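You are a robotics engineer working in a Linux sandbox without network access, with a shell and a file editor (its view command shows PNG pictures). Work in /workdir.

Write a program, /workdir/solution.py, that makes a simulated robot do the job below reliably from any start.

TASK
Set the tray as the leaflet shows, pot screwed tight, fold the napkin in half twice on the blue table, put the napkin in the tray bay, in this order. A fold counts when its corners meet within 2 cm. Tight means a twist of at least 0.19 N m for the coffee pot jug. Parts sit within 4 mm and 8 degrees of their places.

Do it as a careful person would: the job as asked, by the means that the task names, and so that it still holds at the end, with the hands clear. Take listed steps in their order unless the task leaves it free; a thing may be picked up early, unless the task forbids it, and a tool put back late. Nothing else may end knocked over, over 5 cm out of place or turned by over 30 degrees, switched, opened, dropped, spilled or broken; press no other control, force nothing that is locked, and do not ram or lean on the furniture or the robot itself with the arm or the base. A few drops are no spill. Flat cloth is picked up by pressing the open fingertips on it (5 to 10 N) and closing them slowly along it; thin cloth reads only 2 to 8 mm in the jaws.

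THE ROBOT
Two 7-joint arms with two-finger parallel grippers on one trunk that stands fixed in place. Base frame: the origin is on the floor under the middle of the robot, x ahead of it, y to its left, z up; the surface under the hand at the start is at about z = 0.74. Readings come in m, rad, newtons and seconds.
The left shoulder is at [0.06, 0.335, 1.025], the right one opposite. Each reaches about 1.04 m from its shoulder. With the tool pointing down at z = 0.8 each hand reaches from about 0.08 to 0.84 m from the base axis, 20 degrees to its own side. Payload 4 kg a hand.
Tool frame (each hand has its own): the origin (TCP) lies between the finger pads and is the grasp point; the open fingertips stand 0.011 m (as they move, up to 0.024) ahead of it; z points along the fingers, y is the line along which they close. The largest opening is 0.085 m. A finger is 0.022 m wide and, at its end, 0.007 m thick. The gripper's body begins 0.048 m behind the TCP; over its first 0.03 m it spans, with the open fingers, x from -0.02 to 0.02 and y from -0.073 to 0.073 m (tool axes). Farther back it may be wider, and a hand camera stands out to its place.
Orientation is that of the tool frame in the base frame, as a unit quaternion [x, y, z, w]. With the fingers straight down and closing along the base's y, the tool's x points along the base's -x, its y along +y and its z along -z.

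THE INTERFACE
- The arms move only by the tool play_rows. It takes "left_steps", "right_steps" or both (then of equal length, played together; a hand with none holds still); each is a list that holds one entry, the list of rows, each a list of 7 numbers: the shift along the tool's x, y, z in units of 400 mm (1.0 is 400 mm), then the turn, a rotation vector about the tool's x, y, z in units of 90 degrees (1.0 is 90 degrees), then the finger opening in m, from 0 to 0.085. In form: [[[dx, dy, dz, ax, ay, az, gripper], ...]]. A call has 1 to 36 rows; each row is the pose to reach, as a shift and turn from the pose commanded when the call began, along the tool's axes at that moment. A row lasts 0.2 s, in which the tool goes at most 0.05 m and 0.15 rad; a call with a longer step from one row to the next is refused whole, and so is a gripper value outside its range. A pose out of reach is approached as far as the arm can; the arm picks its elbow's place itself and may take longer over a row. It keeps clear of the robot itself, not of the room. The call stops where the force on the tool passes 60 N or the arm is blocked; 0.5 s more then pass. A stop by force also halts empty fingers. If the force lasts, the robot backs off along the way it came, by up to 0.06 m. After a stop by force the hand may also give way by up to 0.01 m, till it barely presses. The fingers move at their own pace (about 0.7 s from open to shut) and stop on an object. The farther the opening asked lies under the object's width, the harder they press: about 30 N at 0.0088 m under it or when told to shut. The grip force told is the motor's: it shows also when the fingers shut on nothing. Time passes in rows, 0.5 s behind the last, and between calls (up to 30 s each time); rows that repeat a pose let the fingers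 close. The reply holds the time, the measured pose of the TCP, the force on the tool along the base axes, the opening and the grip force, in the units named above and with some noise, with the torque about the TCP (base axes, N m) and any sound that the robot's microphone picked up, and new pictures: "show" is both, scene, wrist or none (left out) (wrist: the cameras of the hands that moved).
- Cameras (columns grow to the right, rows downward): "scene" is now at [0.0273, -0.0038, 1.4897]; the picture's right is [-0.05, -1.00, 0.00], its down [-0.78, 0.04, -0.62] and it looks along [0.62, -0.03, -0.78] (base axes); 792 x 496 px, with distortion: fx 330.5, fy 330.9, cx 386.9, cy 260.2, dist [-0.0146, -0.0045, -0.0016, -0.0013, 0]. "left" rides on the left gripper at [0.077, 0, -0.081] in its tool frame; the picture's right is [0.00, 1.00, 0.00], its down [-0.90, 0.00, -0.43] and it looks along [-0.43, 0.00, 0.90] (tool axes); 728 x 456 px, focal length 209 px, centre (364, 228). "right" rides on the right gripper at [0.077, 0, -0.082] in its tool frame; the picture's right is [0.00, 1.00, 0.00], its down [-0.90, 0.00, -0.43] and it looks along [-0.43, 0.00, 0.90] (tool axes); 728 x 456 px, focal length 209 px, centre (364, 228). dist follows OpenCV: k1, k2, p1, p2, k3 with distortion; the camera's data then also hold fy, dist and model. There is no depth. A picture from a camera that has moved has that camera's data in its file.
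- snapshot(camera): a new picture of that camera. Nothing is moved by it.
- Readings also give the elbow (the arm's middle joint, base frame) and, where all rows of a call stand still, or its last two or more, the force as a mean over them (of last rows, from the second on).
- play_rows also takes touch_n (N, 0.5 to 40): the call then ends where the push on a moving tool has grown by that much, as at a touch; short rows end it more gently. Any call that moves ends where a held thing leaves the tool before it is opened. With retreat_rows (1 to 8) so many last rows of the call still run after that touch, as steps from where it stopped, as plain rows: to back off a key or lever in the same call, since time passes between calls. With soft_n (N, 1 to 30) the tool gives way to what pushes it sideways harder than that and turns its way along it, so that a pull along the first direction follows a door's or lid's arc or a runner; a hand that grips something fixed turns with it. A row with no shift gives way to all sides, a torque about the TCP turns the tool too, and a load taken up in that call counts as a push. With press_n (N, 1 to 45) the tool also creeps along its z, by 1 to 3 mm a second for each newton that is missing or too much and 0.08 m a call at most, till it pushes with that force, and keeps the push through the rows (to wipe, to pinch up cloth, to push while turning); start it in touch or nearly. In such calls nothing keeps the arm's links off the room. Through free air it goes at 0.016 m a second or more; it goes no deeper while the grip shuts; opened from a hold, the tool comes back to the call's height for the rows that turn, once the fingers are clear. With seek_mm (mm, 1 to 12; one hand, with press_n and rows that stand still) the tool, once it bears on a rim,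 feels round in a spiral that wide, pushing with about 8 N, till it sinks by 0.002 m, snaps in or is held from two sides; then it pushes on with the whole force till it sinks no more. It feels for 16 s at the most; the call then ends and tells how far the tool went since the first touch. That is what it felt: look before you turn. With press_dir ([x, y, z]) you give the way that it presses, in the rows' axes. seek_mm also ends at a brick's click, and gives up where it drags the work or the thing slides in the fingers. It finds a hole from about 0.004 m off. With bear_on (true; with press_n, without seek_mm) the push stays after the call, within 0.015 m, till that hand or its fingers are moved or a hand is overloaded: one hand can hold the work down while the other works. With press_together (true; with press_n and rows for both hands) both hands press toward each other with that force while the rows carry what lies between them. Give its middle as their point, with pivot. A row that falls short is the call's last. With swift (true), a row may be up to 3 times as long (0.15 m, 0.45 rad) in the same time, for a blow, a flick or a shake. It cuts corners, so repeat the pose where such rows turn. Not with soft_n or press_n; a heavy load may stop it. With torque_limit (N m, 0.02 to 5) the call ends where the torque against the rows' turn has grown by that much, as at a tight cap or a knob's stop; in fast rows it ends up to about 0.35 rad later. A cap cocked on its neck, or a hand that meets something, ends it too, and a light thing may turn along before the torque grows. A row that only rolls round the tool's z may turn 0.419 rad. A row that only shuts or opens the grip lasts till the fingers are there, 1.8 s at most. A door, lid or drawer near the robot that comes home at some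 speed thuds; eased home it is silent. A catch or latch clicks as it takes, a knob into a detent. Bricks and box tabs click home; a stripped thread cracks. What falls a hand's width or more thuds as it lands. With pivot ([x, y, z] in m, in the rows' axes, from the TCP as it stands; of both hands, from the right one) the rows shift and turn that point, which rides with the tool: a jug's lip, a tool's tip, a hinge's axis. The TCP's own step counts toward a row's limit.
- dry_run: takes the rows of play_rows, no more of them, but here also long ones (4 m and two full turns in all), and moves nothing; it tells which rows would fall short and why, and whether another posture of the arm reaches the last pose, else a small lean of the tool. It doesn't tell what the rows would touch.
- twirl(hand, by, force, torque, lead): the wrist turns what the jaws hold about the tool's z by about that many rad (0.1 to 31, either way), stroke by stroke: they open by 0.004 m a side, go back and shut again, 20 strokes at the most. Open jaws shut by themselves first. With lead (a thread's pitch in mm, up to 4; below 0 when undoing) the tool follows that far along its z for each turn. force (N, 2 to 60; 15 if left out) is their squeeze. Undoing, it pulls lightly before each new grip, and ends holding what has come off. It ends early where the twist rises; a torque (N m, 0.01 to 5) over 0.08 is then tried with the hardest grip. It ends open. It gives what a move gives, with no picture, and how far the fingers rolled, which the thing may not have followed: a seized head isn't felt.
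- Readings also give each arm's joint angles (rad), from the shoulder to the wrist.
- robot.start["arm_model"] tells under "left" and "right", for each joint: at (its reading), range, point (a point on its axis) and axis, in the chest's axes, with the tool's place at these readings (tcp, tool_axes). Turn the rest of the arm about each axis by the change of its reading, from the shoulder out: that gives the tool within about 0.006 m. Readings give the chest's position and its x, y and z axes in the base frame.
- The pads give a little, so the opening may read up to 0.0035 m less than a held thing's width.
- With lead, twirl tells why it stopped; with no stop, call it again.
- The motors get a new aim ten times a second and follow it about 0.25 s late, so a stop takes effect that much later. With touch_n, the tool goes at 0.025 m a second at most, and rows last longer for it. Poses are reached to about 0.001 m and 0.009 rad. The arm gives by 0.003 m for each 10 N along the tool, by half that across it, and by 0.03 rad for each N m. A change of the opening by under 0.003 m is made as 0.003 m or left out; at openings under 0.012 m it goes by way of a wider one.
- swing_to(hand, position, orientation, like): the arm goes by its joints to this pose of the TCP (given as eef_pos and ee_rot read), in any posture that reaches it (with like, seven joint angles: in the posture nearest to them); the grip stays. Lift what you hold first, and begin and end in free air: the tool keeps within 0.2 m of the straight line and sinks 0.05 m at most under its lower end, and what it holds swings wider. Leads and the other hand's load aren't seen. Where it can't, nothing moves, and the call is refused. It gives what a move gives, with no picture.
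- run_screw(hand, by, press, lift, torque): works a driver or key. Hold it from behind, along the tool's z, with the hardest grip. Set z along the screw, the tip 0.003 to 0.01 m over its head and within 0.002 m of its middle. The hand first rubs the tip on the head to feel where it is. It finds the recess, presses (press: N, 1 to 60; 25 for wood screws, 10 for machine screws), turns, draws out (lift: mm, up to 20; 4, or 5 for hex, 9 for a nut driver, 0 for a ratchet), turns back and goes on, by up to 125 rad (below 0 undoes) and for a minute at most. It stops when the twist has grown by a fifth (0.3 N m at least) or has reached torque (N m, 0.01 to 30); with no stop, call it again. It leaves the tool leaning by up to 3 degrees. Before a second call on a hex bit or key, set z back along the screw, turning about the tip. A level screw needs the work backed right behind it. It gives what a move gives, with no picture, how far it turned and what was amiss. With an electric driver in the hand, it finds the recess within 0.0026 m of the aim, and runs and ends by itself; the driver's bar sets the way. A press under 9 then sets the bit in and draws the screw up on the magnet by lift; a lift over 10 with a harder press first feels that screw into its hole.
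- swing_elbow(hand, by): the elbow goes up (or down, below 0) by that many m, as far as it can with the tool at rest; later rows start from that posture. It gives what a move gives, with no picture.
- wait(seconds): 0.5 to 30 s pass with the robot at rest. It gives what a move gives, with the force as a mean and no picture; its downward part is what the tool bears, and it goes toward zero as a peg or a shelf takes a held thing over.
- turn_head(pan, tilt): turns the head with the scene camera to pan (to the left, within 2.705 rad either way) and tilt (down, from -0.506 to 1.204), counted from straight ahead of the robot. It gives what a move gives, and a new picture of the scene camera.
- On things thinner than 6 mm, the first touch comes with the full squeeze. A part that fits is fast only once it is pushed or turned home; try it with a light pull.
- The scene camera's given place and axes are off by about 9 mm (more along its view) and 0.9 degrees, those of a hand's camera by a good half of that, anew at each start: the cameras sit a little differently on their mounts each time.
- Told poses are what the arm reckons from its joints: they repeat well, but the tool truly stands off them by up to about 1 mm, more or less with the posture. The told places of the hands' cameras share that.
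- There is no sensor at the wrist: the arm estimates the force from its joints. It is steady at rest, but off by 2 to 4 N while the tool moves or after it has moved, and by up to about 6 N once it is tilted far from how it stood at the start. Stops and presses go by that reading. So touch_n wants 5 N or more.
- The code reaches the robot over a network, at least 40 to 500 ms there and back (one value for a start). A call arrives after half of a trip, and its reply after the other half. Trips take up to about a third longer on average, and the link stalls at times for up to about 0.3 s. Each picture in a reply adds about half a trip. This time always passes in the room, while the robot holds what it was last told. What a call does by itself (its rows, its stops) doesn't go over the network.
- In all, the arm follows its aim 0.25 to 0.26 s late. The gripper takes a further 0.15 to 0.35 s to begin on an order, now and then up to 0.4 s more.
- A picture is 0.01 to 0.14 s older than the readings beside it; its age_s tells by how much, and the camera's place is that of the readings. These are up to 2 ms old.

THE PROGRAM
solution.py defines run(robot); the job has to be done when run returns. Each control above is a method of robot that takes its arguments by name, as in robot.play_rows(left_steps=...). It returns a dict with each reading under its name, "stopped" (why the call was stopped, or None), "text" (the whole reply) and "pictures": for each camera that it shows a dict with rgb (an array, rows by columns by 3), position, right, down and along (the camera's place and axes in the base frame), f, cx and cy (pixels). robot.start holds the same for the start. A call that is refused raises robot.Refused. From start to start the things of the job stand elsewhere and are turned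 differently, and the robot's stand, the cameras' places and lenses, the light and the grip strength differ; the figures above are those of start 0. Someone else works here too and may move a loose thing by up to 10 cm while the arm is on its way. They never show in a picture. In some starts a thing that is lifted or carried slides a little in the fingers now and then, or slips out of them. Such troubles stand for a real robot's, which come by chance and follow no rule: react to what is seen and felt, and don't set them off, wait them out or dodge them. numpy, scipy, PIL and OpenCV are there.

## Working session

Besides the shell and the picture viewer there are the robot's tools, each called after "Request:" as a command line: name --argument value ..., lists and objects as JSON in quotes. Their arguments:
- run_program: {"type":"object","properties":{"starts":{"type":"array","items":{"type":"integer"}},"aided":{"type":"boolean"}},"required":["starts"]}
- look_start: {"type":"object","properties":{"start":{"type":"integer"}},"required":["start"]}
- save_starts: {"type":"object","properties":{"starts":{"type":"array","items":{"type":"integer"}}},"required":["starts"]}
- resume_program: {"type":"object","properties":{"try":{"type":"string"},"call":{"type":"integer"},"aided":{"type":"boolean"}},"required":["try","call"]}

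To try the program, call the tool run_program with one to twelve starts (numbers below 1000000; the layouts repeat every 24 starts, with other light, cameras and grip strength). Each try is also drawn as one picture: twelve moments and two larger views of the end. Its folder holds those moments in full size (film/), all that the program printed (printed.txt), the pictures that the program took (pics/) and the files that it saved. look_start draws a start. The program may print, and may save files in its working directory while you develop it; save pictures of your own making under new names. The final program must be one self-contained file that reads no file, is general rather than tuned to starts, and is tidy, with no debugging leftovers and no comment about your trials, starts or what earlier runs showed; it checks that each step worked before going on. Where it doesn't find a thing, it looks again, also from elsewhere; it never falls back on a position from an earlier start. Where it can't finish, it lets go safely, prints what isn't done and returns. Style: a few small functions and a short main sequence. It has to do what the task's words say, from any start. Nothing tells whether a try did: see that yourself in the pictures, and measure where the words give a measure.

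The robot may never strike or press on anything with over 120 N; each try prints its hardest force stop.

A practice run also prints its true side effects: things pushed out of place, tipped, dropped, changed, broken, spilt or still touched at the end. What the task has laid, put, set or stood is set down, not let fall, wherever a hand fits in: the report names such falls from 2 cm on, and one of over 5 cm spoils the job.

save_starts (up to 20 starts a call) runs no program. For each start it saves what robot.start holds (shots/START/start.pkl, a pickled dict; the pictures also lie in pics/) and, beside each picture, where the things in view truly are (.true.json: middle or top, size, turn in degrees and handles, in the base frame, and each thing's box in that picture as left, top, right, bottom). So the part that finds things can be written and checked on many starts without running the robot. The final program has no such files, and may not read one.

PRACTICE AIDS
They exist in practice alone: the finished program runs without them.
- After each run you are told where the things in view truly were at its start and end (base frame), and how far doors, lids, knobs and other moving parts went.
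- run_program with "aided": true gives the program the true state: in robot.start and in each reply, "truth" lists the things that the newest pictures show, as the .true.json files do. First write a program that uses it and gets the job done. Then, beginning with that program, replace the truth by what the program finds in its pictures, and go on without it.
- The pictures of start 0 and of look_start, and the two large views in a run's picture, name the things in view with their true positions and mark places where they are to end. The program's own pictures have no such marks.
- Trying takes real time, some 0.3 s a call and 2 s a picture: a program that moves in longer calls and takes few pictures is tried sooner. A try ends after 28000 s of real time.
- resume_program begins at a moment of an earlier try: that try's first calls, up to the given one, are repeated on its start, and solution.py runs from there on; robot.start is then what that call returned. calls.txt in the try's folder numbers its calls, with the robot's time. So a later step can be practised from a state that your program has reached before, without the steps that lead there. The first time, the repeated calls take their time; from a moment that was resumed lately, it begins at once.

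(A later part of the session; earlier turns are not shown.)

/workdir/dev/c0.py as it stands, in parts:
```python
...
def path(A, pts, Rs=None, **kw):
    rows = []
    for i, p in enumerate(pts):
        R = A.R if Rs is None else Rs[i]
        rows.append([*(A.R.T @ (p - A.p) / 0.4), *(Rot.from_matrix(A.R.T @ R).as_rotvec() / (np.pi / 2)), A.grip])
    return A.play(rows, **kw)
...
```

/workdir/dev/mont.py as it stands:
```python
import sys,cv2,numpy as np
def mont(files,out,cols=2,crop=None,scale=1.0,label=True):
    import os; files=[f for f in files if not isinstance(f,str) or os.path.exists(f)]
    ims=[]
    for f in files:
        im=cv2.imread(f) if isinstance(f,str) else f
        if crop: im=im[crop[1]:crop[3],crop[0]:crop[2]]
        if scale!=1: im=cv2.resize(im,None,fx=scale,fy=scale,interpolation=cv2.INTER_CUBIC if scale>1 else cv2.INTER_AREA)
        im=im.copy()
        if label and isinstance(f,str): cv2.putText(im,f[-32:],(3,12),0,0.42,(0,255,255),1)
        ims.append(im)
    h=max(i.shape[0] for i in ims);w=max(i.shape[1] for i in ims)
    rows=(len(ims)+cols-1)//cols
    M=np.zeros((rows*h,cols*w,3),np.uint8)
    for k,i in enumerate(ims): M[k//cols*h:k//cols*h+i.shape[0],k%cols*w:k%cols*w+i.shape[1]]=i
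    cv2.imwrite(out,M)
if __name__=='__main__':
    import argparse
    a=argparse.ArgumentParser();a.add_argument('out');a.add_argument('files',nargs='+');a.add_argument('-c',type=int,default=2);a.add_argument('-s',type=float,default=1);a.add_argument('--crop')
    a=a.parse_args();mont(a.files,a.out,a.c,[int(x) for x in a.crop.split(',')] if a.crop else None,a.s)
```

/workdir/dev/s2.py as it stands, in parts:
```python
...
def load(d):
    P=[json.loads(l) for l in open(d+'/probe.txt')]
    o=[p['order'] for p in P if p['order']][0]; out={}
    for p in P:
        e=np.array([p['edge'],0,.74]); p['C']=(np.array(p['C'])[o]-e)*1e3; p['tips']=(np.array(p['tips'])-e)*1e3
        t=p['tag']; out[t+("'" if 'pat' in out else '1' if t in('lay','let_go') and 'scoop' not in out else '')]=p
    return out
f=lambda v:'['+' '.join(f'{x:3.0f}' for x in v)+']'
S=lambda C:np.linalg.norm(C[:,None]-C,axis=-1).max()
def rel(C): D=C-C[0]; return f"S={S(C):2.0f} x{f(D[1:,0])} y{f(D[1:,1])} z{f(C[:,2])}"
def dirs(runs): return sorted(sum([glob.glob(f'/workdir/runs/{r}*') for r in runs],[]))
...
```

```bash
cd /workdir; cat > dev/s3.py <<'E'
import sys; sys.path.insert(0,'/workdir/dev')
from s2 import *
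for d in dirs(sys.argv[1:]):
    P=load(d); print(d[-4:], 'edge %.3f'%P['pat']['edge'])
    for t in ('scoop0','flip','let_go','pat',"scoop'","lay'","pat'"):
        if t in P:
            C=P[t]['C']; print('   %-7s'%t, 'C0',f(C[0]), rel(C) if t!='scoop0' else 'C1'+f(C[1]-C[0])+' C2'+f(C[2]-C[0])+' C3'+f(C[3]-C[0]), 'tipR',f(P[t]['tips'][1]-C[0]) if t in('flip',"scoop'") else '')
E
python dev/s3.py 064; cat runs/064_start1227/log.txt | tail -30; ls runs/064_start1227 runs/064_start1227/pics
```

```text
1203 edge 0.454
   scoop0  C0 [-16   9  -8] C1[ -3   5   5] C2[ -3 308   7] C3[  3 302   3] tipR 
   flip    C0 [-19  16  -5] S=45 x[ -2   9  16] y[  5   2   3] z[ -5   2  39  30] tipR [ 27  10  18]
   let_go  C0 [-19  15  -6] S=20 x[ -3  -4   6] y[  5  -8  -7] z[ -6   1   7  12] tipR 
   pat     C0 [-19  15  -6] S=16 x[ -3  -6   4] y[  4  -2 -10] z[ -6   0   3   2] tipR 
   scoop'  C0 [-10  24  23] S=22 x[ -4  -5   4] y[  1  -4 -15] z[ 23  29  35  38] tipR [  9   9 -15]
   lay'    C0 [208 -540  40] S=21 x[ -3  -3   7] y[  1  -3 -13] z[ 40  46  53  55] tipR 
   pat'    C0 [194 -555   7] S=14 x[ -5  -8   3] y[ -2  -4 -13] z[  7   8   8  10] tipR 
1205 edge 0.355
   scoop0  C0 [-15   9  -6] C1[ -6   6   4] C2[ -3 309   5] C3[  1 302   3] tipR 
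   flip    C0 [-16   4  -6] S=49 x[ -6   5  11] y[  3  18  16] z[ -6  -2  39  32] tipR [ 24  19  21]
   let_go  C0 [-17   4  -7] S=22 x[ -6 -12  -3] y[  3   5   4] z[ -7  -3   6  14] tipR 
   pat     C0 [-16   4  -7] S=15 x[ -7 -13  -7] y[  3   7   4] z[ -7  -4  -3   1] tipR 
   scoop'  C0 [ -6  16  25] S=18 x[ -5 -11  -5] y[  0   3  -4] z[ 25  34  39  40] tipR [  4  17 -18]
   lay'    C0 [216 -499  40] S=18 x[ -5 -10  -4] y[  2   4  -1] z[ 40  50  55  57] tipR 
   pat'    C0 [201 -513   7] S=16 x[ -9 -16 -10] y[ -2   1  -4] z[  7   7   7  10] tipR 
1210 edge 0.406
   scoop0  C0 [-17   8  -7] C1[ -3   5   7] C2[ -3 308   6] C3[  2 302   2] tipR 
   flip    C0 [-18   6  -6] S=53 x[ -3   8  13] y[  4  21  19] z[ -6   1  42  35] tipR [ 26  21  21]
   let_go  C0 [-17   6  -6] S=12 x[ -3   0   2] y[  4  -6   5] z[ -6  -3   1   5] tipR 
   pat     C0 [-18   6  -6] S=12 x[ -2   0   2] y[  4  -6   5] z[ -6  -4   1   4] tipR 
   scoop'  C0 [-10  17  29] S=16 x[ -3   1   0] y[ -1 -10  -2] z[ 29  34  42  35] tipR [  7  14 -20]
   lay'    C0 [208 -493  45] S=15 x[ -3   2   0] y[  1  -7  -1] z[ 45  50  58  51] tipR 
   pat'    C0 [198 -516   7] S=17 x[ -6  -4  -2] y[  0  -9   7] z[  7   7   7  12] tipR 
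1218 edge 0.454
   scoop0  C0 [-15   7  -7] C1[ -5   6   4] C2[ -3 309   5] C3[  2 302   1] tipR 
   flip    C0 [-17   3  -6] S=53 x[ -4   9  14] y[  3  18  19] z[ -6  -2  43  35] tipR [ 27  22  21]
   let_go  C0 [-17   2  -7] S=24 x[ -5  -9   0] y[  4   3   5] z[ -7  -3  10  16] tipR 
   pat     C0 [-16   2  -8] S=15 x[ -5 -12  -4] y[  4   8   5] z[ -8  -4  -3   2] tipR 
   scoop'  C0 [ -7  16  27] S=18 x[ -6 -13  -5] y[ -2   1  -6] z[ 27  35  40  42] tipR [  5  14 -17]
   lay'    C0 [214 -493  40] S=18 x[ -5 -11  -4] y[  0   4  -3] z[ 40  49  54  56] tipR 
   pat'    C0 [201 -509   7] S=18 x[ -8 -18 -11] y[ -4   2  -3] z[  7   7   7  10] tipR 
1219 edge 0.403
   scoop0  C0 [-18   9 -12] C1[ -3   5   4] C2[ -2 307   6] C3[  4 302   5] tipR 
   flip    C0 [-25  16  -5] S=48 x[ -2  14  20] y[  3   9  10] z[ -5   1  40  34] tipR [ 34  13  21]
   let_go  C0 [-24  16 -12] S=26 x[ -3  -3   9] y[  3   0  -2] z[-12  -7   8  12] tipR 
   pat     C0 [-24  15 -11] S=17 x[ -3  -4   7] y[  4   4  -1] z[-11  -6  -1   4] tipR 
   scoop'  C0 [-12  29  29] S=13 x[ -5  -6   2] y[  0   0  -8] z[ 29  36  38  39] tipR [ 12  12 -20]
   lay'    C0 [210 -492  44] S=13 x[ -5  -4   4] y[  0   0  -6] z[ 44  52  54  55] tipR 
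   pat'    C0 [194 -510   7] S=11 x[ -7  -9   1] y[ -2  -2  -4] z[  7   7   8  13] tipR 
1227 edge 0.454
   scoop0  C0 [-18  11 -10] C1[ -4   5   4] C2[ -2 308   7] C3[  5 302   5] tipR 
   flip    C0 [-26  14  -4] S=50 x[ -1  17  23] y[  3   9   8] z[ -4   0  42  33] tipR [ 37  17  18]
   let_go  C0 [-25  15  -8] S=18 x[ -2  -1   7] y[  2 -10 -13] z[ -8  -3  -8   2] tipR 
   pat     C0 [-24  15 -12] S=24 x[ -2  -1   2] y[  3 -20 -13] z[-12  -9 -16  -6] tipR 
   scoop'  C0 [-21  24  22] S=22 x[ -3   9  -1] y[  0 -18  -9] z[ 22  27  28  41] tipR [ 20  -1 -15]
   lay'    C0 [196 -532  37] S=21 x[ -2  12   3] y[  0 -16  -6] z[ 37  42  44  57] tipR 
   pat'    C0 [187 -544   7] S=21 x[ -3  -1  -8] y[ -3 -21  -2] z[  7   8   9  11] tipR 
1229 edge 0.355
   scoop0  C0 [-18   9  -8] C1[ -3   4   6] C2[ -2 307   6] C3[  4 302   3] tipR 
   flip    C0 [-23  14  -4] S=45 x[ -1  15  20] y[  4  11   9] z[ -4   1  37  31] tipR [ 32  11  18]
   let_go  C0 [-23  14  -4] S=17 x[ -1   2  11] y[  4   4  -4] z[ -4   0  12   9] tipR 
   pat     C0 [-23  14  -4] S=17 x[ -1   0  11] y[  4   7  -6] z[ -4   1   2   3] tipR 
   scoop'  C0 [-11  27  28] S=19 x[ -4  -3   6] y[  0  -2 -14] z[ 28  34  36  39] tipR [ 11  10 -18]
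   lay'    C0 [207 -491  40] S=19 x[ -3  -1   8] y[  1  -1 -11] z[ 40  47  48  53] tipR 
   pat'    C0 [191 -506   7] S=18 x[ -5  -3   8] y[  0  -3 -11] z[  7   9  10  14] tipR 
1234 edge 0.403
   scoop0  C0 [-17  10  -9] C1[ -3   5   5] C2[ -3 308   4] C3[  3 302   2] tipR 
   flip    C0 [-22  15  -5] S=49 x[ -3  13  19] y[  4  11  11] z[ -5   0  41  34] tipR [ 32  13  20]
   let_go  C0 [-22  15  -7] S=26 x[ -2   8  16] y[  4   2  -2] z[ -7  -2  10  14] tipR 
   pat     C0 [-22  15  -6] S=19 x[ -2   6  15] y[  4   4  -3] z[ -6  -1   1   4] tipR 
   scoop'  C0 [ -9  26  27] S=18 x[ -5   2   8] y[  1  -3 -11] z[ 27  35  32  35] tipR [  8  15 -19]
   lay'    C0 [210 -495  42] S=16 x[ -3   4  10] y[  1  -2  -9] z[ 42  50  47  50] tipR 
   pat'    C0 [198 -512   7] S=13 x[ -6   0   5] y[ -3   0  -5] z[  7   9  11  15] tipR 
0 {}
31   fit funnel 0.6081
31   fit sugar bowl 0.4827
31   fit cup 0.4526
31   fit pot lid 0.4547
31   fit bowl lid 0.4719
31   fit jug 0.4491
31   handle 0.4429 0 96.37 [96.0]
31   fit gasket 0.3886
31   fit cup 0.3097
31   fit boiler 0.2889
56 flat c [675 189] sides [301 302 302 301] err [1 -1 2 -2 2 -2 1 0] top 0.742
63 hover c [676 188] sides [301 301 302 302] err [2 -1 4 -4 3 -1 0 -1] top 0.742
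81 pinch [2.4 2.4]
99 strip top-low R[-4 5 4] L[-7 6 2] over[18 22 13 20] z[-10 -6 -5 -3] seen-mean R[1 -2] L[0 0] sides[148 305 150 298]
110 NOT OK right [-1.9 -9.2 5.4] [0.96 1.24 -0.81 0.99 1.45 1.3 2.86] None
116 scooped [2.4]
123 flipped [2.4 2]
138 pat [-0.3 0.5 2.9] [0.6 0.4 3]
141 square S=24 x[0 -2 -1 2] y[8 10 -12 -6] z[-12 -9 -16 -6] over[24] seen-mean[0 -10] sides[152 153 144 141] top 0.768 
152 scooped [7.1]
180 pat [0.3 0.2 5] [-0.5 0.4 4.3]
183 bay S=21 x[3 0 2 -5] y[6 3 -14 4] z[7 8 9 11] over[-184] seen-mean[-8 -10] sides[145 162 136 133] top 0.789 [78 51 -63 83 -90 -77 46 -78]
runs/064_start1227:
calls.txt
film
film.png
log.txt
pics
printed.txt
probe.txt
rec.json
solution.py

runs/064_start1227/pics:
000_left.json
000_left.png
000_right.json
000_right.png
000_scene.json
000_scene.png
005_left.json
005_left.png
006_right.json
006_right.png
008_left.json
008_left.png
009_right.json
009_right.png
012_left.json
012_left.png
013_right.json
013_right.png
015_left.json
015_left.png
016_right.json
016_right.png
018_left.json
018_left.png
019_right.json
019_right.png
022_left.json
022_left.png
023_right.json
023_right.png
030_left.json
030_left.png
031_right.json
031_right.png
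035_left.json
035_left.png
036_right.json
036_right.png
042_right.json
042_right.png
047_right.json
047_right.png
049_right.json
049_right.png
053_right.json
053_right.png
055_right.json
055_right.png
058_right.json
058_right.png
063_right.json
063_right.png
066_right.json
066_right.png
070_right.json
070_right.png
077_right.json
077_right.png
079_right.json
079_right.png
081_right.json
081_right.png
086_right.json
086_right.png
093_right.json
093_right.png
095_right.json
095_right.png
101_right.json
101_right.png
103_right.json
103_right.png
```

```bash
cd /workdir && cat src/a_base.py; cat src/x_log.py; grep -n "" runs/064_start1227/calls.txt | sed -n 55,85p | cut -c1-150
```

```text
"""Sets the coffee tray, folds the napkin twice and lays it in the tray's bay.

The hands' cameras survey the table and calibrate themselves. The right hand then brings each part to its seat,
looking before the grip, in the grip and after letting go, and screws the jug tight. Both hands fold the napkin
so that its corners end just over the table's edge, where a finger can get under them.

Lengths are in metres and angles in radians, in the robot's base frame, unless millimetres are named.
"""
import copy
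import functools
import warnings
from collections import namedtuple

import cv2
import numpy as np
from scipy import ndimage, signal
from scipy.optimize import least_squares
from scipy.spatial import distance
from scipy.spatial.transform import Rotation

warnings.filterwarnings("ignore", "All-NaN")

X, Y, UP = np.eye(3)
TABLE = 0.74
OPEN = 0.085
POSTURE = [-0.3, 0.8, -1.0, 1.5, 0.8, 1.0, -0.7]  # joint angles with the elbow out and the camera on top


class Failed(Exception):
    """A step could not be done."""


# ---------------------------------------------------------------- geometry

def norm(v):
    return np.linalg.norm(v, axis=-1)


def unit(v):
    return v / norm(v)[..., None]


def level(p, z=0.0):
    """The point above or below p at the height z."""
    return np.array([p[0], p[1], z])


def line(start, end, count):
    """So many even steps from the start to the end."""
    return np.linspace(start, end, count + 1)[1:]


def toward(angle):
    """The level unit vector (or vectors) with this bearing."""
    return np.stack([np.cos(angle), np.sin(angle), 0.0 * angle], -1)


def bearing(v):
    return np.arctan2(v[1], v[0])


def wrap(angle, period=2 * np.pi):
    return (angle + period / 2) % period - period / 2


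def turn(vector):
    return Rotation.from_rotvec(vector).as_matrix()


def turn_between(a, b):
    return Rotation.from_matrix(b @ a.T).as_rotvec()


def tilt_of(axis):
    """The turn vector that takes the vertical to this axis."""
    return np.cross(UP, axis) / np.sinc(np.arccos(min(axis[2], 1)) / np.pi)


def frame(camera, lean):
    """Tool axes: fingers down with the camera toward `camera`, then tipped toward `lean` by its length."""
    x = unit(level(camera))
    return turn(np.cross(lean, UP)) @ np.column_stack([x, np.cross(x, UP), -UP])


def facing(heading, lean):
    """Tool axes with the camera on top and the fingers tipped toward the heading."""
    return frame(toward(heading), lean * toward(heading))


def tip_reach(opening):
    """How far the fingertips stand ahead of the TCP."""
    return np.sqrt(0.057 ** 2 - max(opening / 2 - 0.0063, 0) ** 2) - 0.033


# ---------------------------------------------------------------- arms

class Arm:
    """One arm with its latest readings.

    p and R are the tool's place and axes, grip is the opening last asked for, load is the part in the fingers,
    and shift and twist tell how its camera sits off its told place.
    """

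    def __init__(self, robot, name):
        self.robot, self.name = robot, name
        self.side = 1 if name == "left" else -1
        self.shoulder = np.array([0.06, 0.335 * self.side, 1.025])
        self.shift, self.twist = np.zeros((2, 3))
        self.grip, self.load = OPEN, None
        self.read(robot.start)

    def read(self, reply):
        p, R = np.array(reply[self.name + "_eef_pos"]), Rotation.from_quat(reply[self.name + "_ee_rot"]).as_matrix()
        if self.load:
            self.load.follow(self.p, p, R @ self.R.T)
        self.p, self.R, self.width = p, R, reply[self.name + "_gripper_width"]
        self.force, self.torque = np.array([reply[self.name + "_wrist_force"], reply[self.name + "_torque"]])
        self.holds = reply[self.name + "_grip_force"] > 2
        self.wrist_flipped = reply[self.name + "_joint angles"][5] < 0.1

    @property
    def tip(self):
        return self.p + self.R[:, 2] * tip_reach(self.width)

    def row(self, p, R, grip):
        shift, spin = self.R.T @ (p - self.p), self.R.T @ turn_between(self.R, R)
        return [*(shift / 0.4).tolist(), *(spin / (np.pi / 2)).tolist(), float(grip)]

    def reaches(self, p, R):
        """Whether the wrist is within the arm's reach, and clear of the trunk, with the tool at this pose."""
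        wrist = p - 0.31 * R[:, 2]
        return 0.29 < norm(wrist - self.shoulder) < 0.722 and wrist[0] > 0.27

    def go(self, p=None, R=None, grip=None, **options):
        pose = (self.p if p is None else p, self.R if R is None else R, self.grip if grip is None else grip)
        return move({self: [pose]}, **options)

    def swing(self, p, R, like):
        """Goes by the joints to a pose in free air, in the posture nearest to `like`."""
        for _ in range(4):
            try:
                return self.read(self.robot.swing_to(hand=self.name, position=p.tolist(), like=like,
                                                     orientation=Rotation.from_matrix(R).as_quat().tolist()))
            except self.robot.Refused:
                self.go(self.p + 0.02 * UP, turn(0.3 * self.side * UP) @ self.R)
        raise Failed(f"the {self.name} arm finds no way to its next pose")

    def unwind(self):
        """Rises and swings back to its usual posture, with the elbow out."""
        self.go(level(self.p, max(self.p[2], 1.0)))
        self.swing(np.array([0.5, 0.3 * self.side, 1.02]), facing(0, 0.2), POSTURE)


def move(paths, step=0.04, swivel=0.13, **options):
    """Plays a list of (place, axes, opening) for each arm, together. True unless it was stopped."""
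    arms, poses = list(paths), [[(arm.p, arm.R, arm.grip) for arm in paths]]
    for goals in zip(*paths.values()):
        legs = [(p, q - p, R, turn_between(R, S), grip) for (p, R, _), (q, S, grip) in zip(poses[-1], goals)]
        count = 1 + int(max(max(norm(shift) / step, norm(spin) / swivel) for _, shift, _, spin, _ in legs))
        for share in np.arange(1, count + 1) / count:
            poses.append([(p + shift * share, turn(spin * share) @ R, grip) for p, shift, R, spin, grip in legs])
    for first in range(1, len(poses), 36):
        batch = poses[first:first + 36]
        rows = {arm.name + "_steps": [[arm.row(*pose[i]) for pose in batch]] for i, arm in enumerate(arms)}
        reply = arms[0].robot.play_rows(**rows, **options)
        for arm, pose in zip(arms, batch[-1]):
            arm.read(reply)
            arm.grip = pose[2]
        short = max(norm(arm.p - pose[0]) for arm, pose in zip(arms, batch[-1])) > 0.008
        if reply["stopped"] or (short and "press_n" not in options):
            return False
    return True


import json
TRUE = dict(zip([k.name for k in KINDS], ['coffee pot boiler', 'coffee funnel', 'filter gasket', 'coffee pot jug', 'coffee pot lid', 'blue sugar bowl', 'sugar bowl lid', 'demitasse']))
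REC, LAST = [], {'truth': []}
def fmt(x):
    if isinstance(x, np.ndarray): return '[' + ' '.join(f'{v:.4g}' for v in (np.round(x * 1e3, 1) if abs(x).max() < 0.03 else np.round(x, 3)).ravel()) + ']'
    return f'{round(x, 4):.4g}' if isinstance(x, float) else str(x)
def log(*a): open('log.txt', 'a').write(f"{LAST['r']['time']:.0f} " + ' '.join(map(fmt, a)) + '\n')
_move, _read, _view = move, Arm.read, View.__init__
def move(paths, **kw):
    ok = _move(paths, **kw)
    if not ok and ('touch_n' not in kw or not LAST['r']['stopped']): log('NOT OK', *[x for a, p in paths.items() for x in (a.name, a.p - p[-1][0], np.round(LAST['r'][a.name + '_joint angles'], 2))], LAST['r']['stopped'])
    return ok
def read(s, r): LAST['r'] = r; return _read(s, r)
class Spy:
    def __init__(s, robot): s.robot = robot
    def __getattr__(s, n): return getattr(s.robot, n)
    def snapshot(s, camera):
        r = LAST['snap'] = s.robot.snapshot(camera=camera); LAST['truth'] = r.get('truth', []); return r
def view(s, arm):
    _view(s, arm); import sys
    REC.append(dict(tag=sys._getframe(1).f_code.co_name, t=LAST['r']['time'], cam=arm.name, position=list(map(float, s.told_eye)), p=arm.p.tolist(), R=arm.R.tolist(), w=arm.width, truth=LAST['truth'], cal=[arm.shift.tolist(), arm.twist.tolist()]))
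    json.dump(REC, open('rec.json', 'w'))
Arm.read, View.__init__ = read, view
def tfoot(t):
    p = level(t['centre'], t['centre'][2] - t['size'][2] / 2)
    return p - 0.010 * toward(np.radians(t['yaw'])) if 'jug' in t['name'] else p
def compare(name):
    f = getattr(Table, name)
    def g(s, arm, part, *a):
        r = f(s, arm, part, *a); c = [t for t in LAST['truth'] if t['name'] == TRUE[part.kind.name]]
        if c:
            t = min(c, key=lambda t: norm(tfoot(t) - part.foot)); h = part.kind.height / 2 * UP
            tr = [u for u in LAST['truth'] if u['name'] == 'coffee tray']
            log('    ERR', name, part.kind.name, part.foot + turn(part.tilt) @ h - h - tfoot(t), 'tilt', round(np.degrees(norm(part.tilt))), t['tilt'], 'true-tray', np.round((tfoot(t) - level(tr[0]['centre'], TRAY_FLOOR)) * 1e3, 1) if tr else '', 'tray', s.tray - level(tr[0]['centre'], TRAY_FLOOR) if tr else '',
                *(['handle', round(np.degrees(wrap(part.handle))), t['yaw']] if part.handle is not None else []))
        return r
    setattr(Table, name, g)
for _n in ('find', 'find_held', 'search'): compare(_n)
def mm(x): return '[' + ' '.join(str(int(round(v * 1e3))) for v in np.ravel(x)) + ']'
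def check(tag, K, ref=None):
    t = [t for t in LAST['truth'] if t['name'] == 'napkin']
    sides = mm(norm(K - np.roll(K, -1, 0)))
    if not t: return log(tag, 'sides', sides)
    C = np.array(t[0]['own_corners']); S = int(1e3 * max(norm(a - b) for a in C for b in C)); xe = LAST['edge']
    if tag in ('flat', 'hover'): log(tag, 'c', mm(K.mean(0)[:2]), 'sides', sides, 'err', mm([(k - C[norm(C - k).argmin()])[:2] for k in K]), 'top', t[0]['top_z'])
    if tag == 'strip':
        C = C[np.argsort(C[:, 1])]; a, b = C[:2][np.argsort(C[:2, 2])], C[2:][np.argsort(C[2:, 2])]
        s = f"strip top-low R{mm(a[1] - a[0])} L{mm(b[1] - b[0])} over{mm(xe - C[:, 0])} z{mm(C[:, 2] - TABLE)} seen-mean R{mm((K[2] - a.mean(0))[:2])} L{mm((K[1] - b.mean(0))[:2])} sides{sides}"; log(s); LAST['g'] = f"g{mm(a[1] - a[0])}{mm(b[1] - b[0])}"; LAST['C'] = C
        LAST['order'] = [int(norm(np.array(t[0]['own_corners']) - c).argmin()) for c in (*a, *b[::-1])]
    if tag in ('square', 'bay', 'pushed'):
        C = C[LAST['order']]; D = C - C.mean(0)
        log(f"{tag} S={S} x{mm(D[:, 0])} y{mm(D[:, 1])} z{mm(C[:, 2] - TABLE)} over{mm(xe - C[:, 0].mean())} seen-mean{mm((K[2] - C.mean(0))[:2])} sides{sides} top {t[0]['top_z']}", mm((K - ref)[:, :2]) if ref is not None else '')
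        print(tag, S, LAST['g'] if tag == 'square' else '', end=' | ')
def dice(robot): return np.random.default_rng(int(robot.start['pictures']['scene']['f'] * 1000))
55:55 130.6 s snapshot
56:56 133.9 s play_rows
57:57 136.0 s play_rows
58:58 137.1 s play_rows
59:59 137.9 s play_rows
60:60 139.5 s play_rows
61:61 139.5 s snapshot
62:62 140.8 s play_rows
63:63 140.8 s snapshot
64:64 144.9 s swing_to
65:65 144.9 s snapshot
66:66 146.4 s play_rows
67:67 149.8 s play_rows
68:68 152.4 s play_rows
69:69 152.5 s snapshot
70:70 155.9 s play_rows
71:71 160.4 s play_rows
72:72 165.1 s play_rows
73:73 169.6 s play_rows
74:74 169.7 s snapshot
75:75 173.1 s play_rows
76:76 173.1 s snapshot
77:77 177.9 s play_rows
78:78 179.1 s play_rows
79:79 179.9 s play_rows
80:80 181.4 s play_rows
81:81 181.5 s snapshot
82:82 182.9 s play_rows
83:83 183.0 s snapshot
```

View /workdir/runs/064_start1227/film.png

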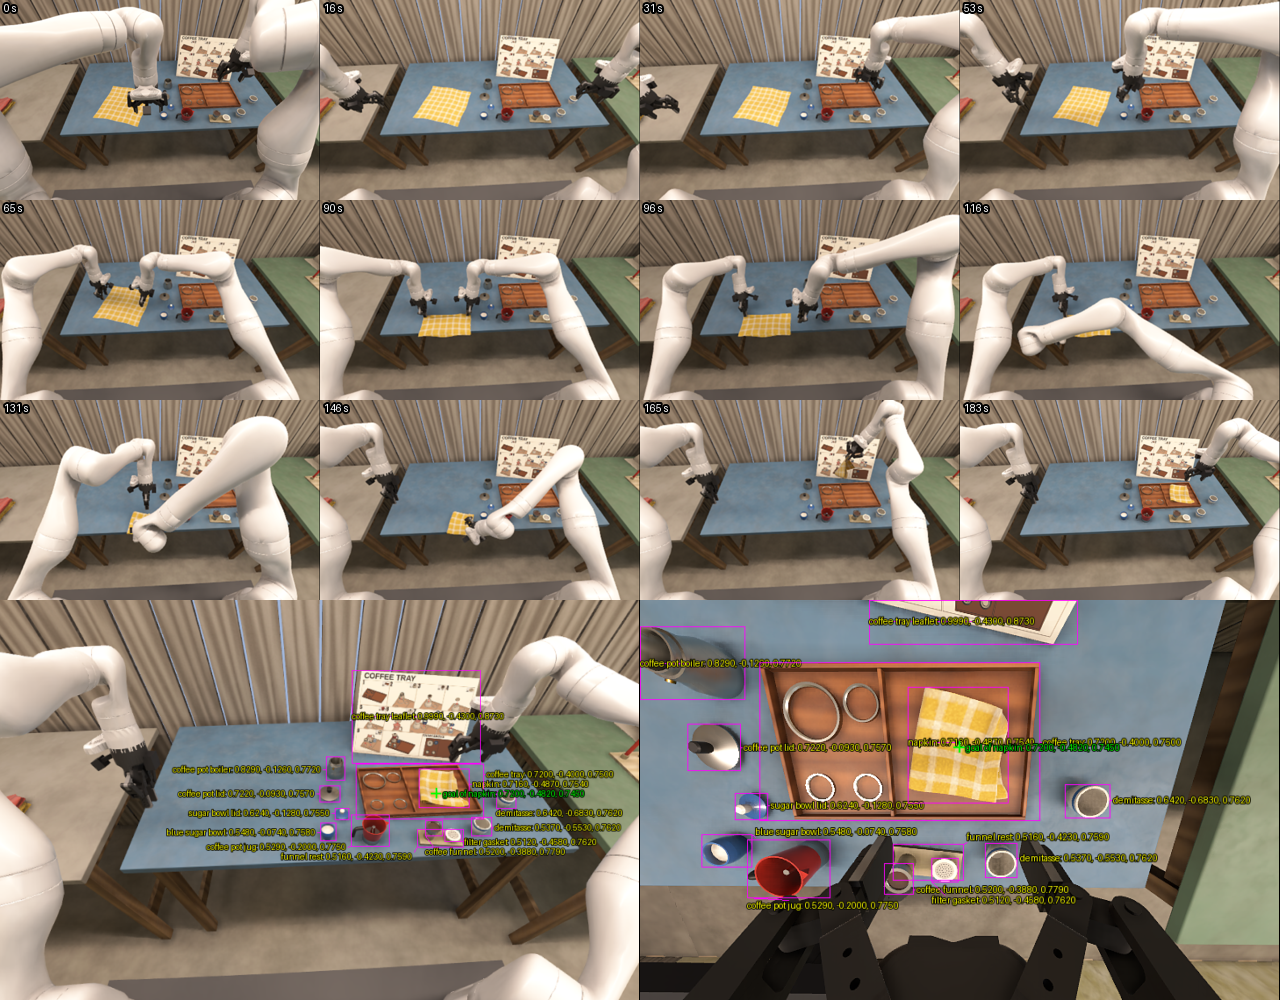

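```bash
cd /workdir && rm -f v/m.png; ls runs/064_start1227/pics/*right.png | sed -n 14,20p; python dev/mont.py v/m.png $(for s in 1227 1205 1234; do ls runs/064_start$s/pics/*right.png | sed -n 15,18p; done) -c 4 -s 0.6
```

```text
runs/064_start1227/pics/055_right.png
runs/064_start1227/pics/058_right.png
runs/064_start1227/pics/063_right.png
runs/064_start1227/pics/066_right.png
runs/064_start1227/pics/070_right.png
runs/064_start1227/pics/077_right.png
runs/064_start1227/pics/079_right.png
```

View /workdir/v/m.png

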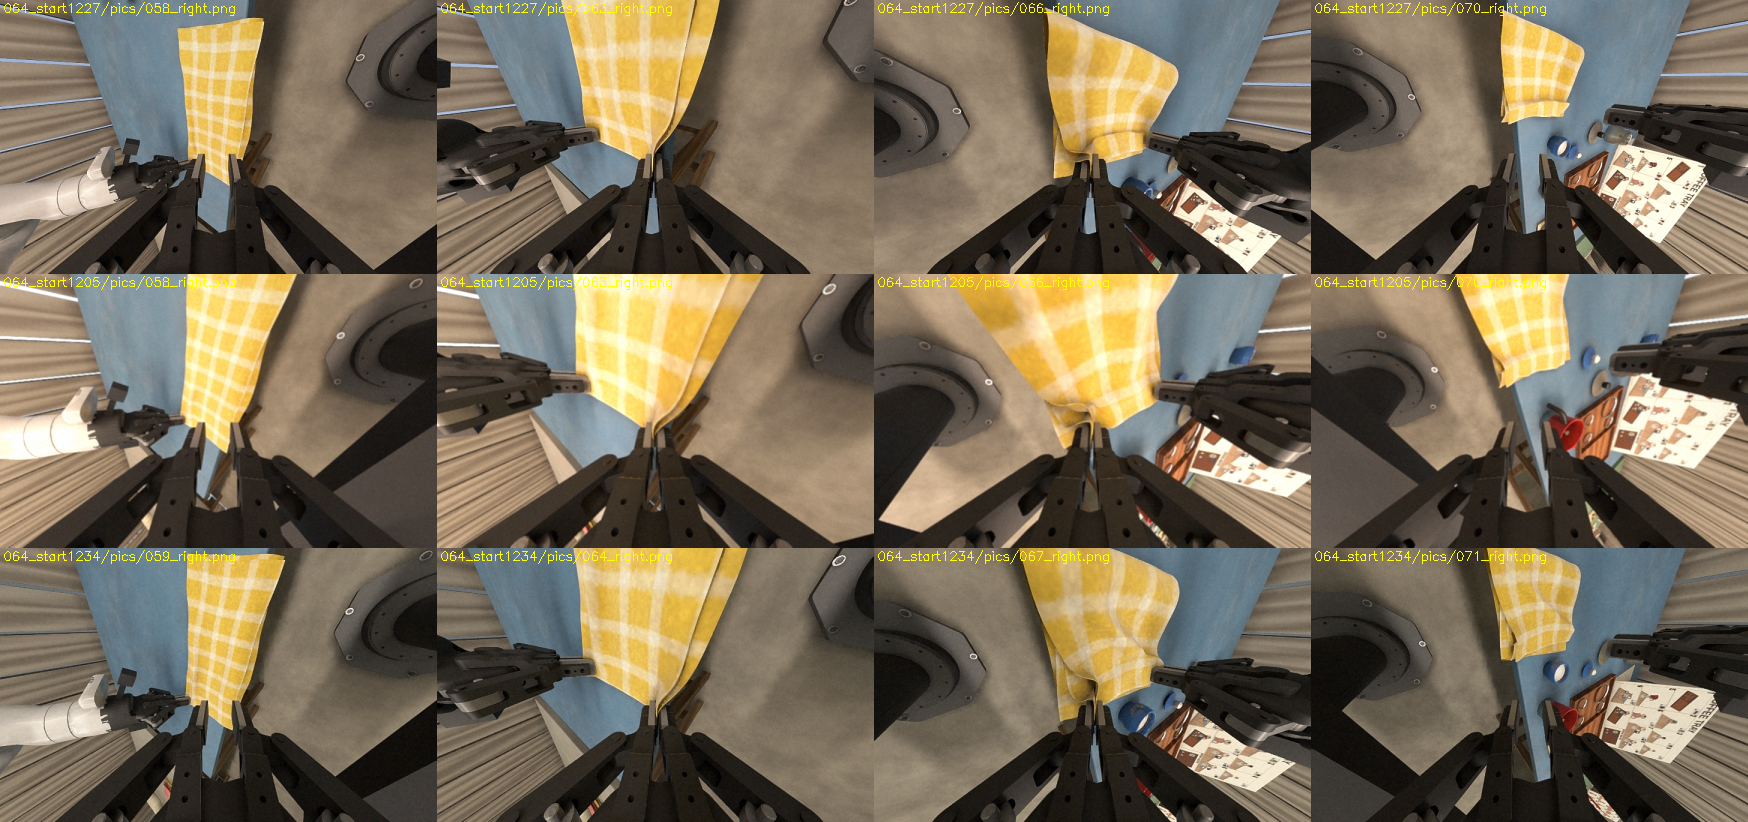

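```bash
cd /workdir && cat > dev/s4.py <<'E'
import sys; sys.path.insert(0,'/workdir/dev')
from s2 import *
rows=[]
for d in dirs(sys.argv[1:]):
    try: P=load(d)
    except Exception as e: continue
    if 'pat' not in P or 'scoop0' not in P: continue
    C=P['scoop0']['C']; Q=P['pat']['C']; F=P['flip']['C']
    rows.append((d[-13:], P['pat']['edge'], C[0], C[3], (P['scoop']['C'][0]-C[0]) if 'scoop' in P else 0*C[0], F[0]-C[0], Q[2:].mean(0)-Q[:2].mean(0), S(Q), S(P["pat'"]['C']) if "pat'" in P else 0, P['scoop']['tips'][1]-P['scoop']['C'][3] if 'scoop' in P else 0*C[0]))
for r in sorted(rows,key=lambda r:r[5][1]): print(r[0],'%.2f'%r[1],'C0',f(r[2]),'C3',f(r[3]),'sc',f(r[4][:2]),'slide',f(r[5][:2]),'t-b',f(r[6][:2]),'S %.0f %.0f'%r[7:9],'tip-C3',f(r[9]))
E
python dev/s4.py 059 060 062 063 064
```

```text
063_start1251 0.45 C0 [-14   7  -7] C3 [-14 309  -6] sc [  0   0] slide [  4 -16] t-b [  6  -7] S 12 0 tip-C3 [ 12  -5 -17]
063_start1282 0.40 C0 [-18   9  -8] C3 [-14 310  -5] sc [  0   0] slide [  3 -12] t-b [  9 -15] S 20 0 tip-C3 [ 12  -3 -16]
059_start2050 0.40 C0 [-17  10 -10] C3 [-14 312  -6] sc [  0   1] slide [ -2 -11] t-b [ -8   8] S 16 19 tip-C3 [ 13  -4 -18]
063_start1258 0.40 C0 [-18   9  -8] C3 [-15 311  -6] sc [  0   0] slide [  2  -9] t-b [ 10 -12] S 21 0 tip-C3 [ 13  -3 -16]
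063_start1229 0.35 C0 [-18   8 -10] C3 [-13 310  -6] sc [  0   0] slide [  1  -6] t-b [ 12 -18] S 27 0 tip-C3 [ 12  -0 -15]
059_start1162 0.41 C0 [-18   9  -9] C3 [-14 311  -2] sc [ -1   0] slide [ -6  -5] t-b [ -2   6] S 15 12 tip-C3 [ 14  -1 -17]
060_start1210 0.41 C0 [-20  10  -9] C3 [-15 312  -4] sc [  0   0] slide [ -3  -5] t-b [  8   2] S 17 14 tip-C3 [ 14   0 -20]
064_start1205 0.35 C0 [-15   9  -6] C3 [-14 311  -3] sc [  0   0] slide [ -1  -5] t-b [ -7   4] S 15 16 tip-C3 [ 13   0 -17]
060_start1227 0.45 C0 [-16  11  -7] C3 [ -5 312   0] sc [  0   1] slide [  1  -4] t-b [ 11  -2] S 22 19 tip-C3 [  8  -6 -10]
064_start1218 0.45 C0 [-15   7  -7] C3 [-13 309  -6] sc [  0   0] slide [ -2  -4] t-b [ -6   4] S 15 18 tip-C3 [ 14  -1 -19]
060_start1218 0.45 C0 [-18  12  -9] C3 [ -9 314   0] sc [  0   0] slide [ -1  -3] t-b [  7 -13] S 20 0 tip-C3 [ 10  -2 -15]
062_start1258 0.40 C0 [-18  15  -7] C3 [ -4 316   1] sc [  0  -1] slide [ -6  -2] t-b [  5   6] S 19 0 tip-C3 [  6  -8  -3]
062_start1267 0.40 C0 [-19   7  -9] C3 [-14 309  -6] sc [  0   0] slide [ -2  -2] t-b [ 14 -13] S 31 0 tip-C3 [ 13  -2 -17]
063_start1253 0.35 C0 [-17   7  -8] C3 [-12 310  -2] sc [  0   0] slide [  0  -2] t-b [  7  -7] S 17 0 tip-C3 [ 11  -1 -15]
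063_start1266 0.45 C0 [-17   6 -10] C3 [-14 308  -6] sc [ -1   1] slide [ -2  -2] t-b [ 11 -19] S 30 0 tip-C3 [ 13  -4 -17]
064_start1210 0.41 C0 [-17   8  -7] C3 [-15 310  -5] sc [  0   0] slide [ -1  -2] t-b [  2  -2] S 12 17 tip-C3 [ 14  -0 -19]
059_start1171 0.40 C0 [-16   9  -8] C3 [ -9 311  -1] sc [  0   0] slide [ -1  -1] t-b [ -0   0] S 14 18 tip-C3 [ 12  -3 -16]
062_start1243 0.40 C0 [-18  11  -8] C3 [-13 312  -1] sc [  0  -1] slide [ -2  -1] t-b [ 10  -9] S 20 0 tip-C3 [ 10  -2 -14]
063_start1242 0.45 C0 [-15   7  -7] C3 [-13 309  -4] sc [  0   0] slide [ -1  -1] t-b [  7  -7] S 13 0 tip-C3 [ 12  -5 -16]
060_start1202 0.35 C0 [ 41  -9   1] C3 [-24 282 -22] sc [  0   0] slide [  0   0] t-b [  1   1] S 24 0 tip-C3 [  6  -2  -6]
060_start1234 0.40 C0 [-17  11 -10] C3 [-13 313  -6] sc [  0   0] slide [ -7   0] t-b [ 20 -22] S 34 0 tip-C3 [ 13  -1 -18]
062_start1242 0.45 C0 [-16   6  -8] C3 [-13 308  -6] sc [  0   0] slide [ -2   0] t-b [ 10  -8] S 17 0 tip-C3 [ 13  -3 -17]
062_start1266 0.45 C0 [-15   8  -7] C3 [-12 310  -3] sc [  1   0] slide [ -1   0] t-b [  8  -7] S 17 0 tip-C3 [ 11  -5 -15]
059_start2021 0.35 C0 [-19  11  -8] C3 [-13 312  -2] sc [  1   0] slide [ -1   1] t-b [ -2   4] S 14 10 tip-C3 [ 13  -1 -16]
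059_start2026 0.40 C0 [-17   9 -12] C3 [-14 310  -6] sc [ -1   0] slide [ -9   1] t-b [ -2 -10] S 22 26 tip-C3 [ 12  -0 -18]
063_start1243 0.40 C0 [-15  10  -7] C3 [-13 311  -2] sc [  0   0] slide [ -3   1] t-b [ 19 -24] S 41 0 tip-C3 [ 10  -4 -13]
063_start1277 0.35 C0 [-16   8  -7] C3 [-13 310  -3] sc [  0   0] slide [ -1   1] t-b [ 17 -26] S 41 0 tip-C3 [ 10  -2 -14]
064_start1227 0.45 C0 [-18  11 -10] C3 [-13 313  -5] sc [ -1   1] slide [ -8   3] t-b [  2 -18] S 24 21 tip-C3 [ 14  -6 -19]
060_start1203 0.45 C0 [ -5  -1   1] C3 [-16 301  -6] sc [  0   0] slide [ -3   4] t-b [ 15 -29] S 50 0 tip-C3 [ 14   1 -18]
063_start1267 0.40 C0 [-18   8  -9] C3 [-14 310  -6] sc [  0   0] slide [ -5   4] t-b [ 14 -12] S 27 0 tip-C3 [ 12  -1 -16]
059_start2019 0.45 C0 [-16   9  -7] C3 [-13 312  -4] sc [  0   1] slide [ -3   5] t-b [  1   0] S 14 12 tip-C3 [ 13  -3 -18]
059_start2034 0.45 C0 [-18   8  -9] C3 [-13 310  -6] sc [ -1   1] slide [ -5   5] t-b [ -2  -3] S 18 14 tip-C3 [ 14  -6 -18]
059_start2035 0.40 C0 [-17  11 -11] C3 [-13 313  -6] sc [ -1   0] slide [ -7   5] t-b [  9   0] S 18 16 tip-C3 [ 14  -1 -19]
062_start1251 0.45 C0 [-15   7  -7] C3 [-13 310  -4] sc [  0   1] slide [ -3   5] t-b [ 12  -3] S 17 0 tip-C3 [ 13  -4 -17]
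062_start1253 0.35 C0 [-17   7  -9] C3 [-13 309  -5] sc [  0   0] slide [ -3   5] t-b [ 10   2] S 21 0 tip-C3 [ 12  -1 -14]
062_start1277 0.35 C0 [-14   8  -7] C3 [-13 310  -5] sc [  0  -1] slide [ -4   5] t-b [  6   4] S 17 0 tip-C3 [ 12  -0 -16]
064_start1229 0.35 C0 [-18   9  -8] C3 [-14 311  -5] sc [  0   0] slide [ -5   5] t-b [  6  -2] S 17 18 tip-C3 [ 12  -1 -17]
064_start1234 0.40 C0 [-17  10  -9] C3 [-14 312  -7] sc [  0   0] slide [ -5   5] t-b [ 12  -2] S 19 13 tip-C3 [ 13  -1 -19]
060_start1205 0.35 C0 [-16   9  -7] C3 [-15 311  -5] sc [  0   1] slide [ -4   6] t-b [ 21 -25] S 49 217 tip-C3 [ 14   0 -18]
062_start1229 0.35 C0 [-17   8 -10] C3 [-15 309  -6] sc [  0   0] slide [ -5   6] t-b [ 13  -2] S 17 0 tip-C3 [ 13  -0 -16]
062_start1282 0.40 C0 [-17   6  -8] C3 [-14 309  -6] sc [  0   0] slide [ -5   6] t-b [ 14  -2] S 17 0 tip-C3 [ 12  -1 -17]
064_start1203 0.45 C0 [-16   9  -8] C3 [-13 311  -5] sc [  0   1] slide [ -3   7] t-b [  0  -8] S 16 14 tip-C3 [ 12  -6 -16]
064_start1219 0.40 C0 [-18   9 -12] C3 [-14 311  -7] sc [  0   0] slide [ -7   7] t-b [  3  -0] S 17 11 tip-C3 [ 14  -1 -18]
060_start1219 0.40 C0 [-18   9 -13] C3 [-13 310  -6] sc [  0   0] slide [-11  12] t-b [ 15 -13] S 27 28 tip-C3 [ 14   1 -18]
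```

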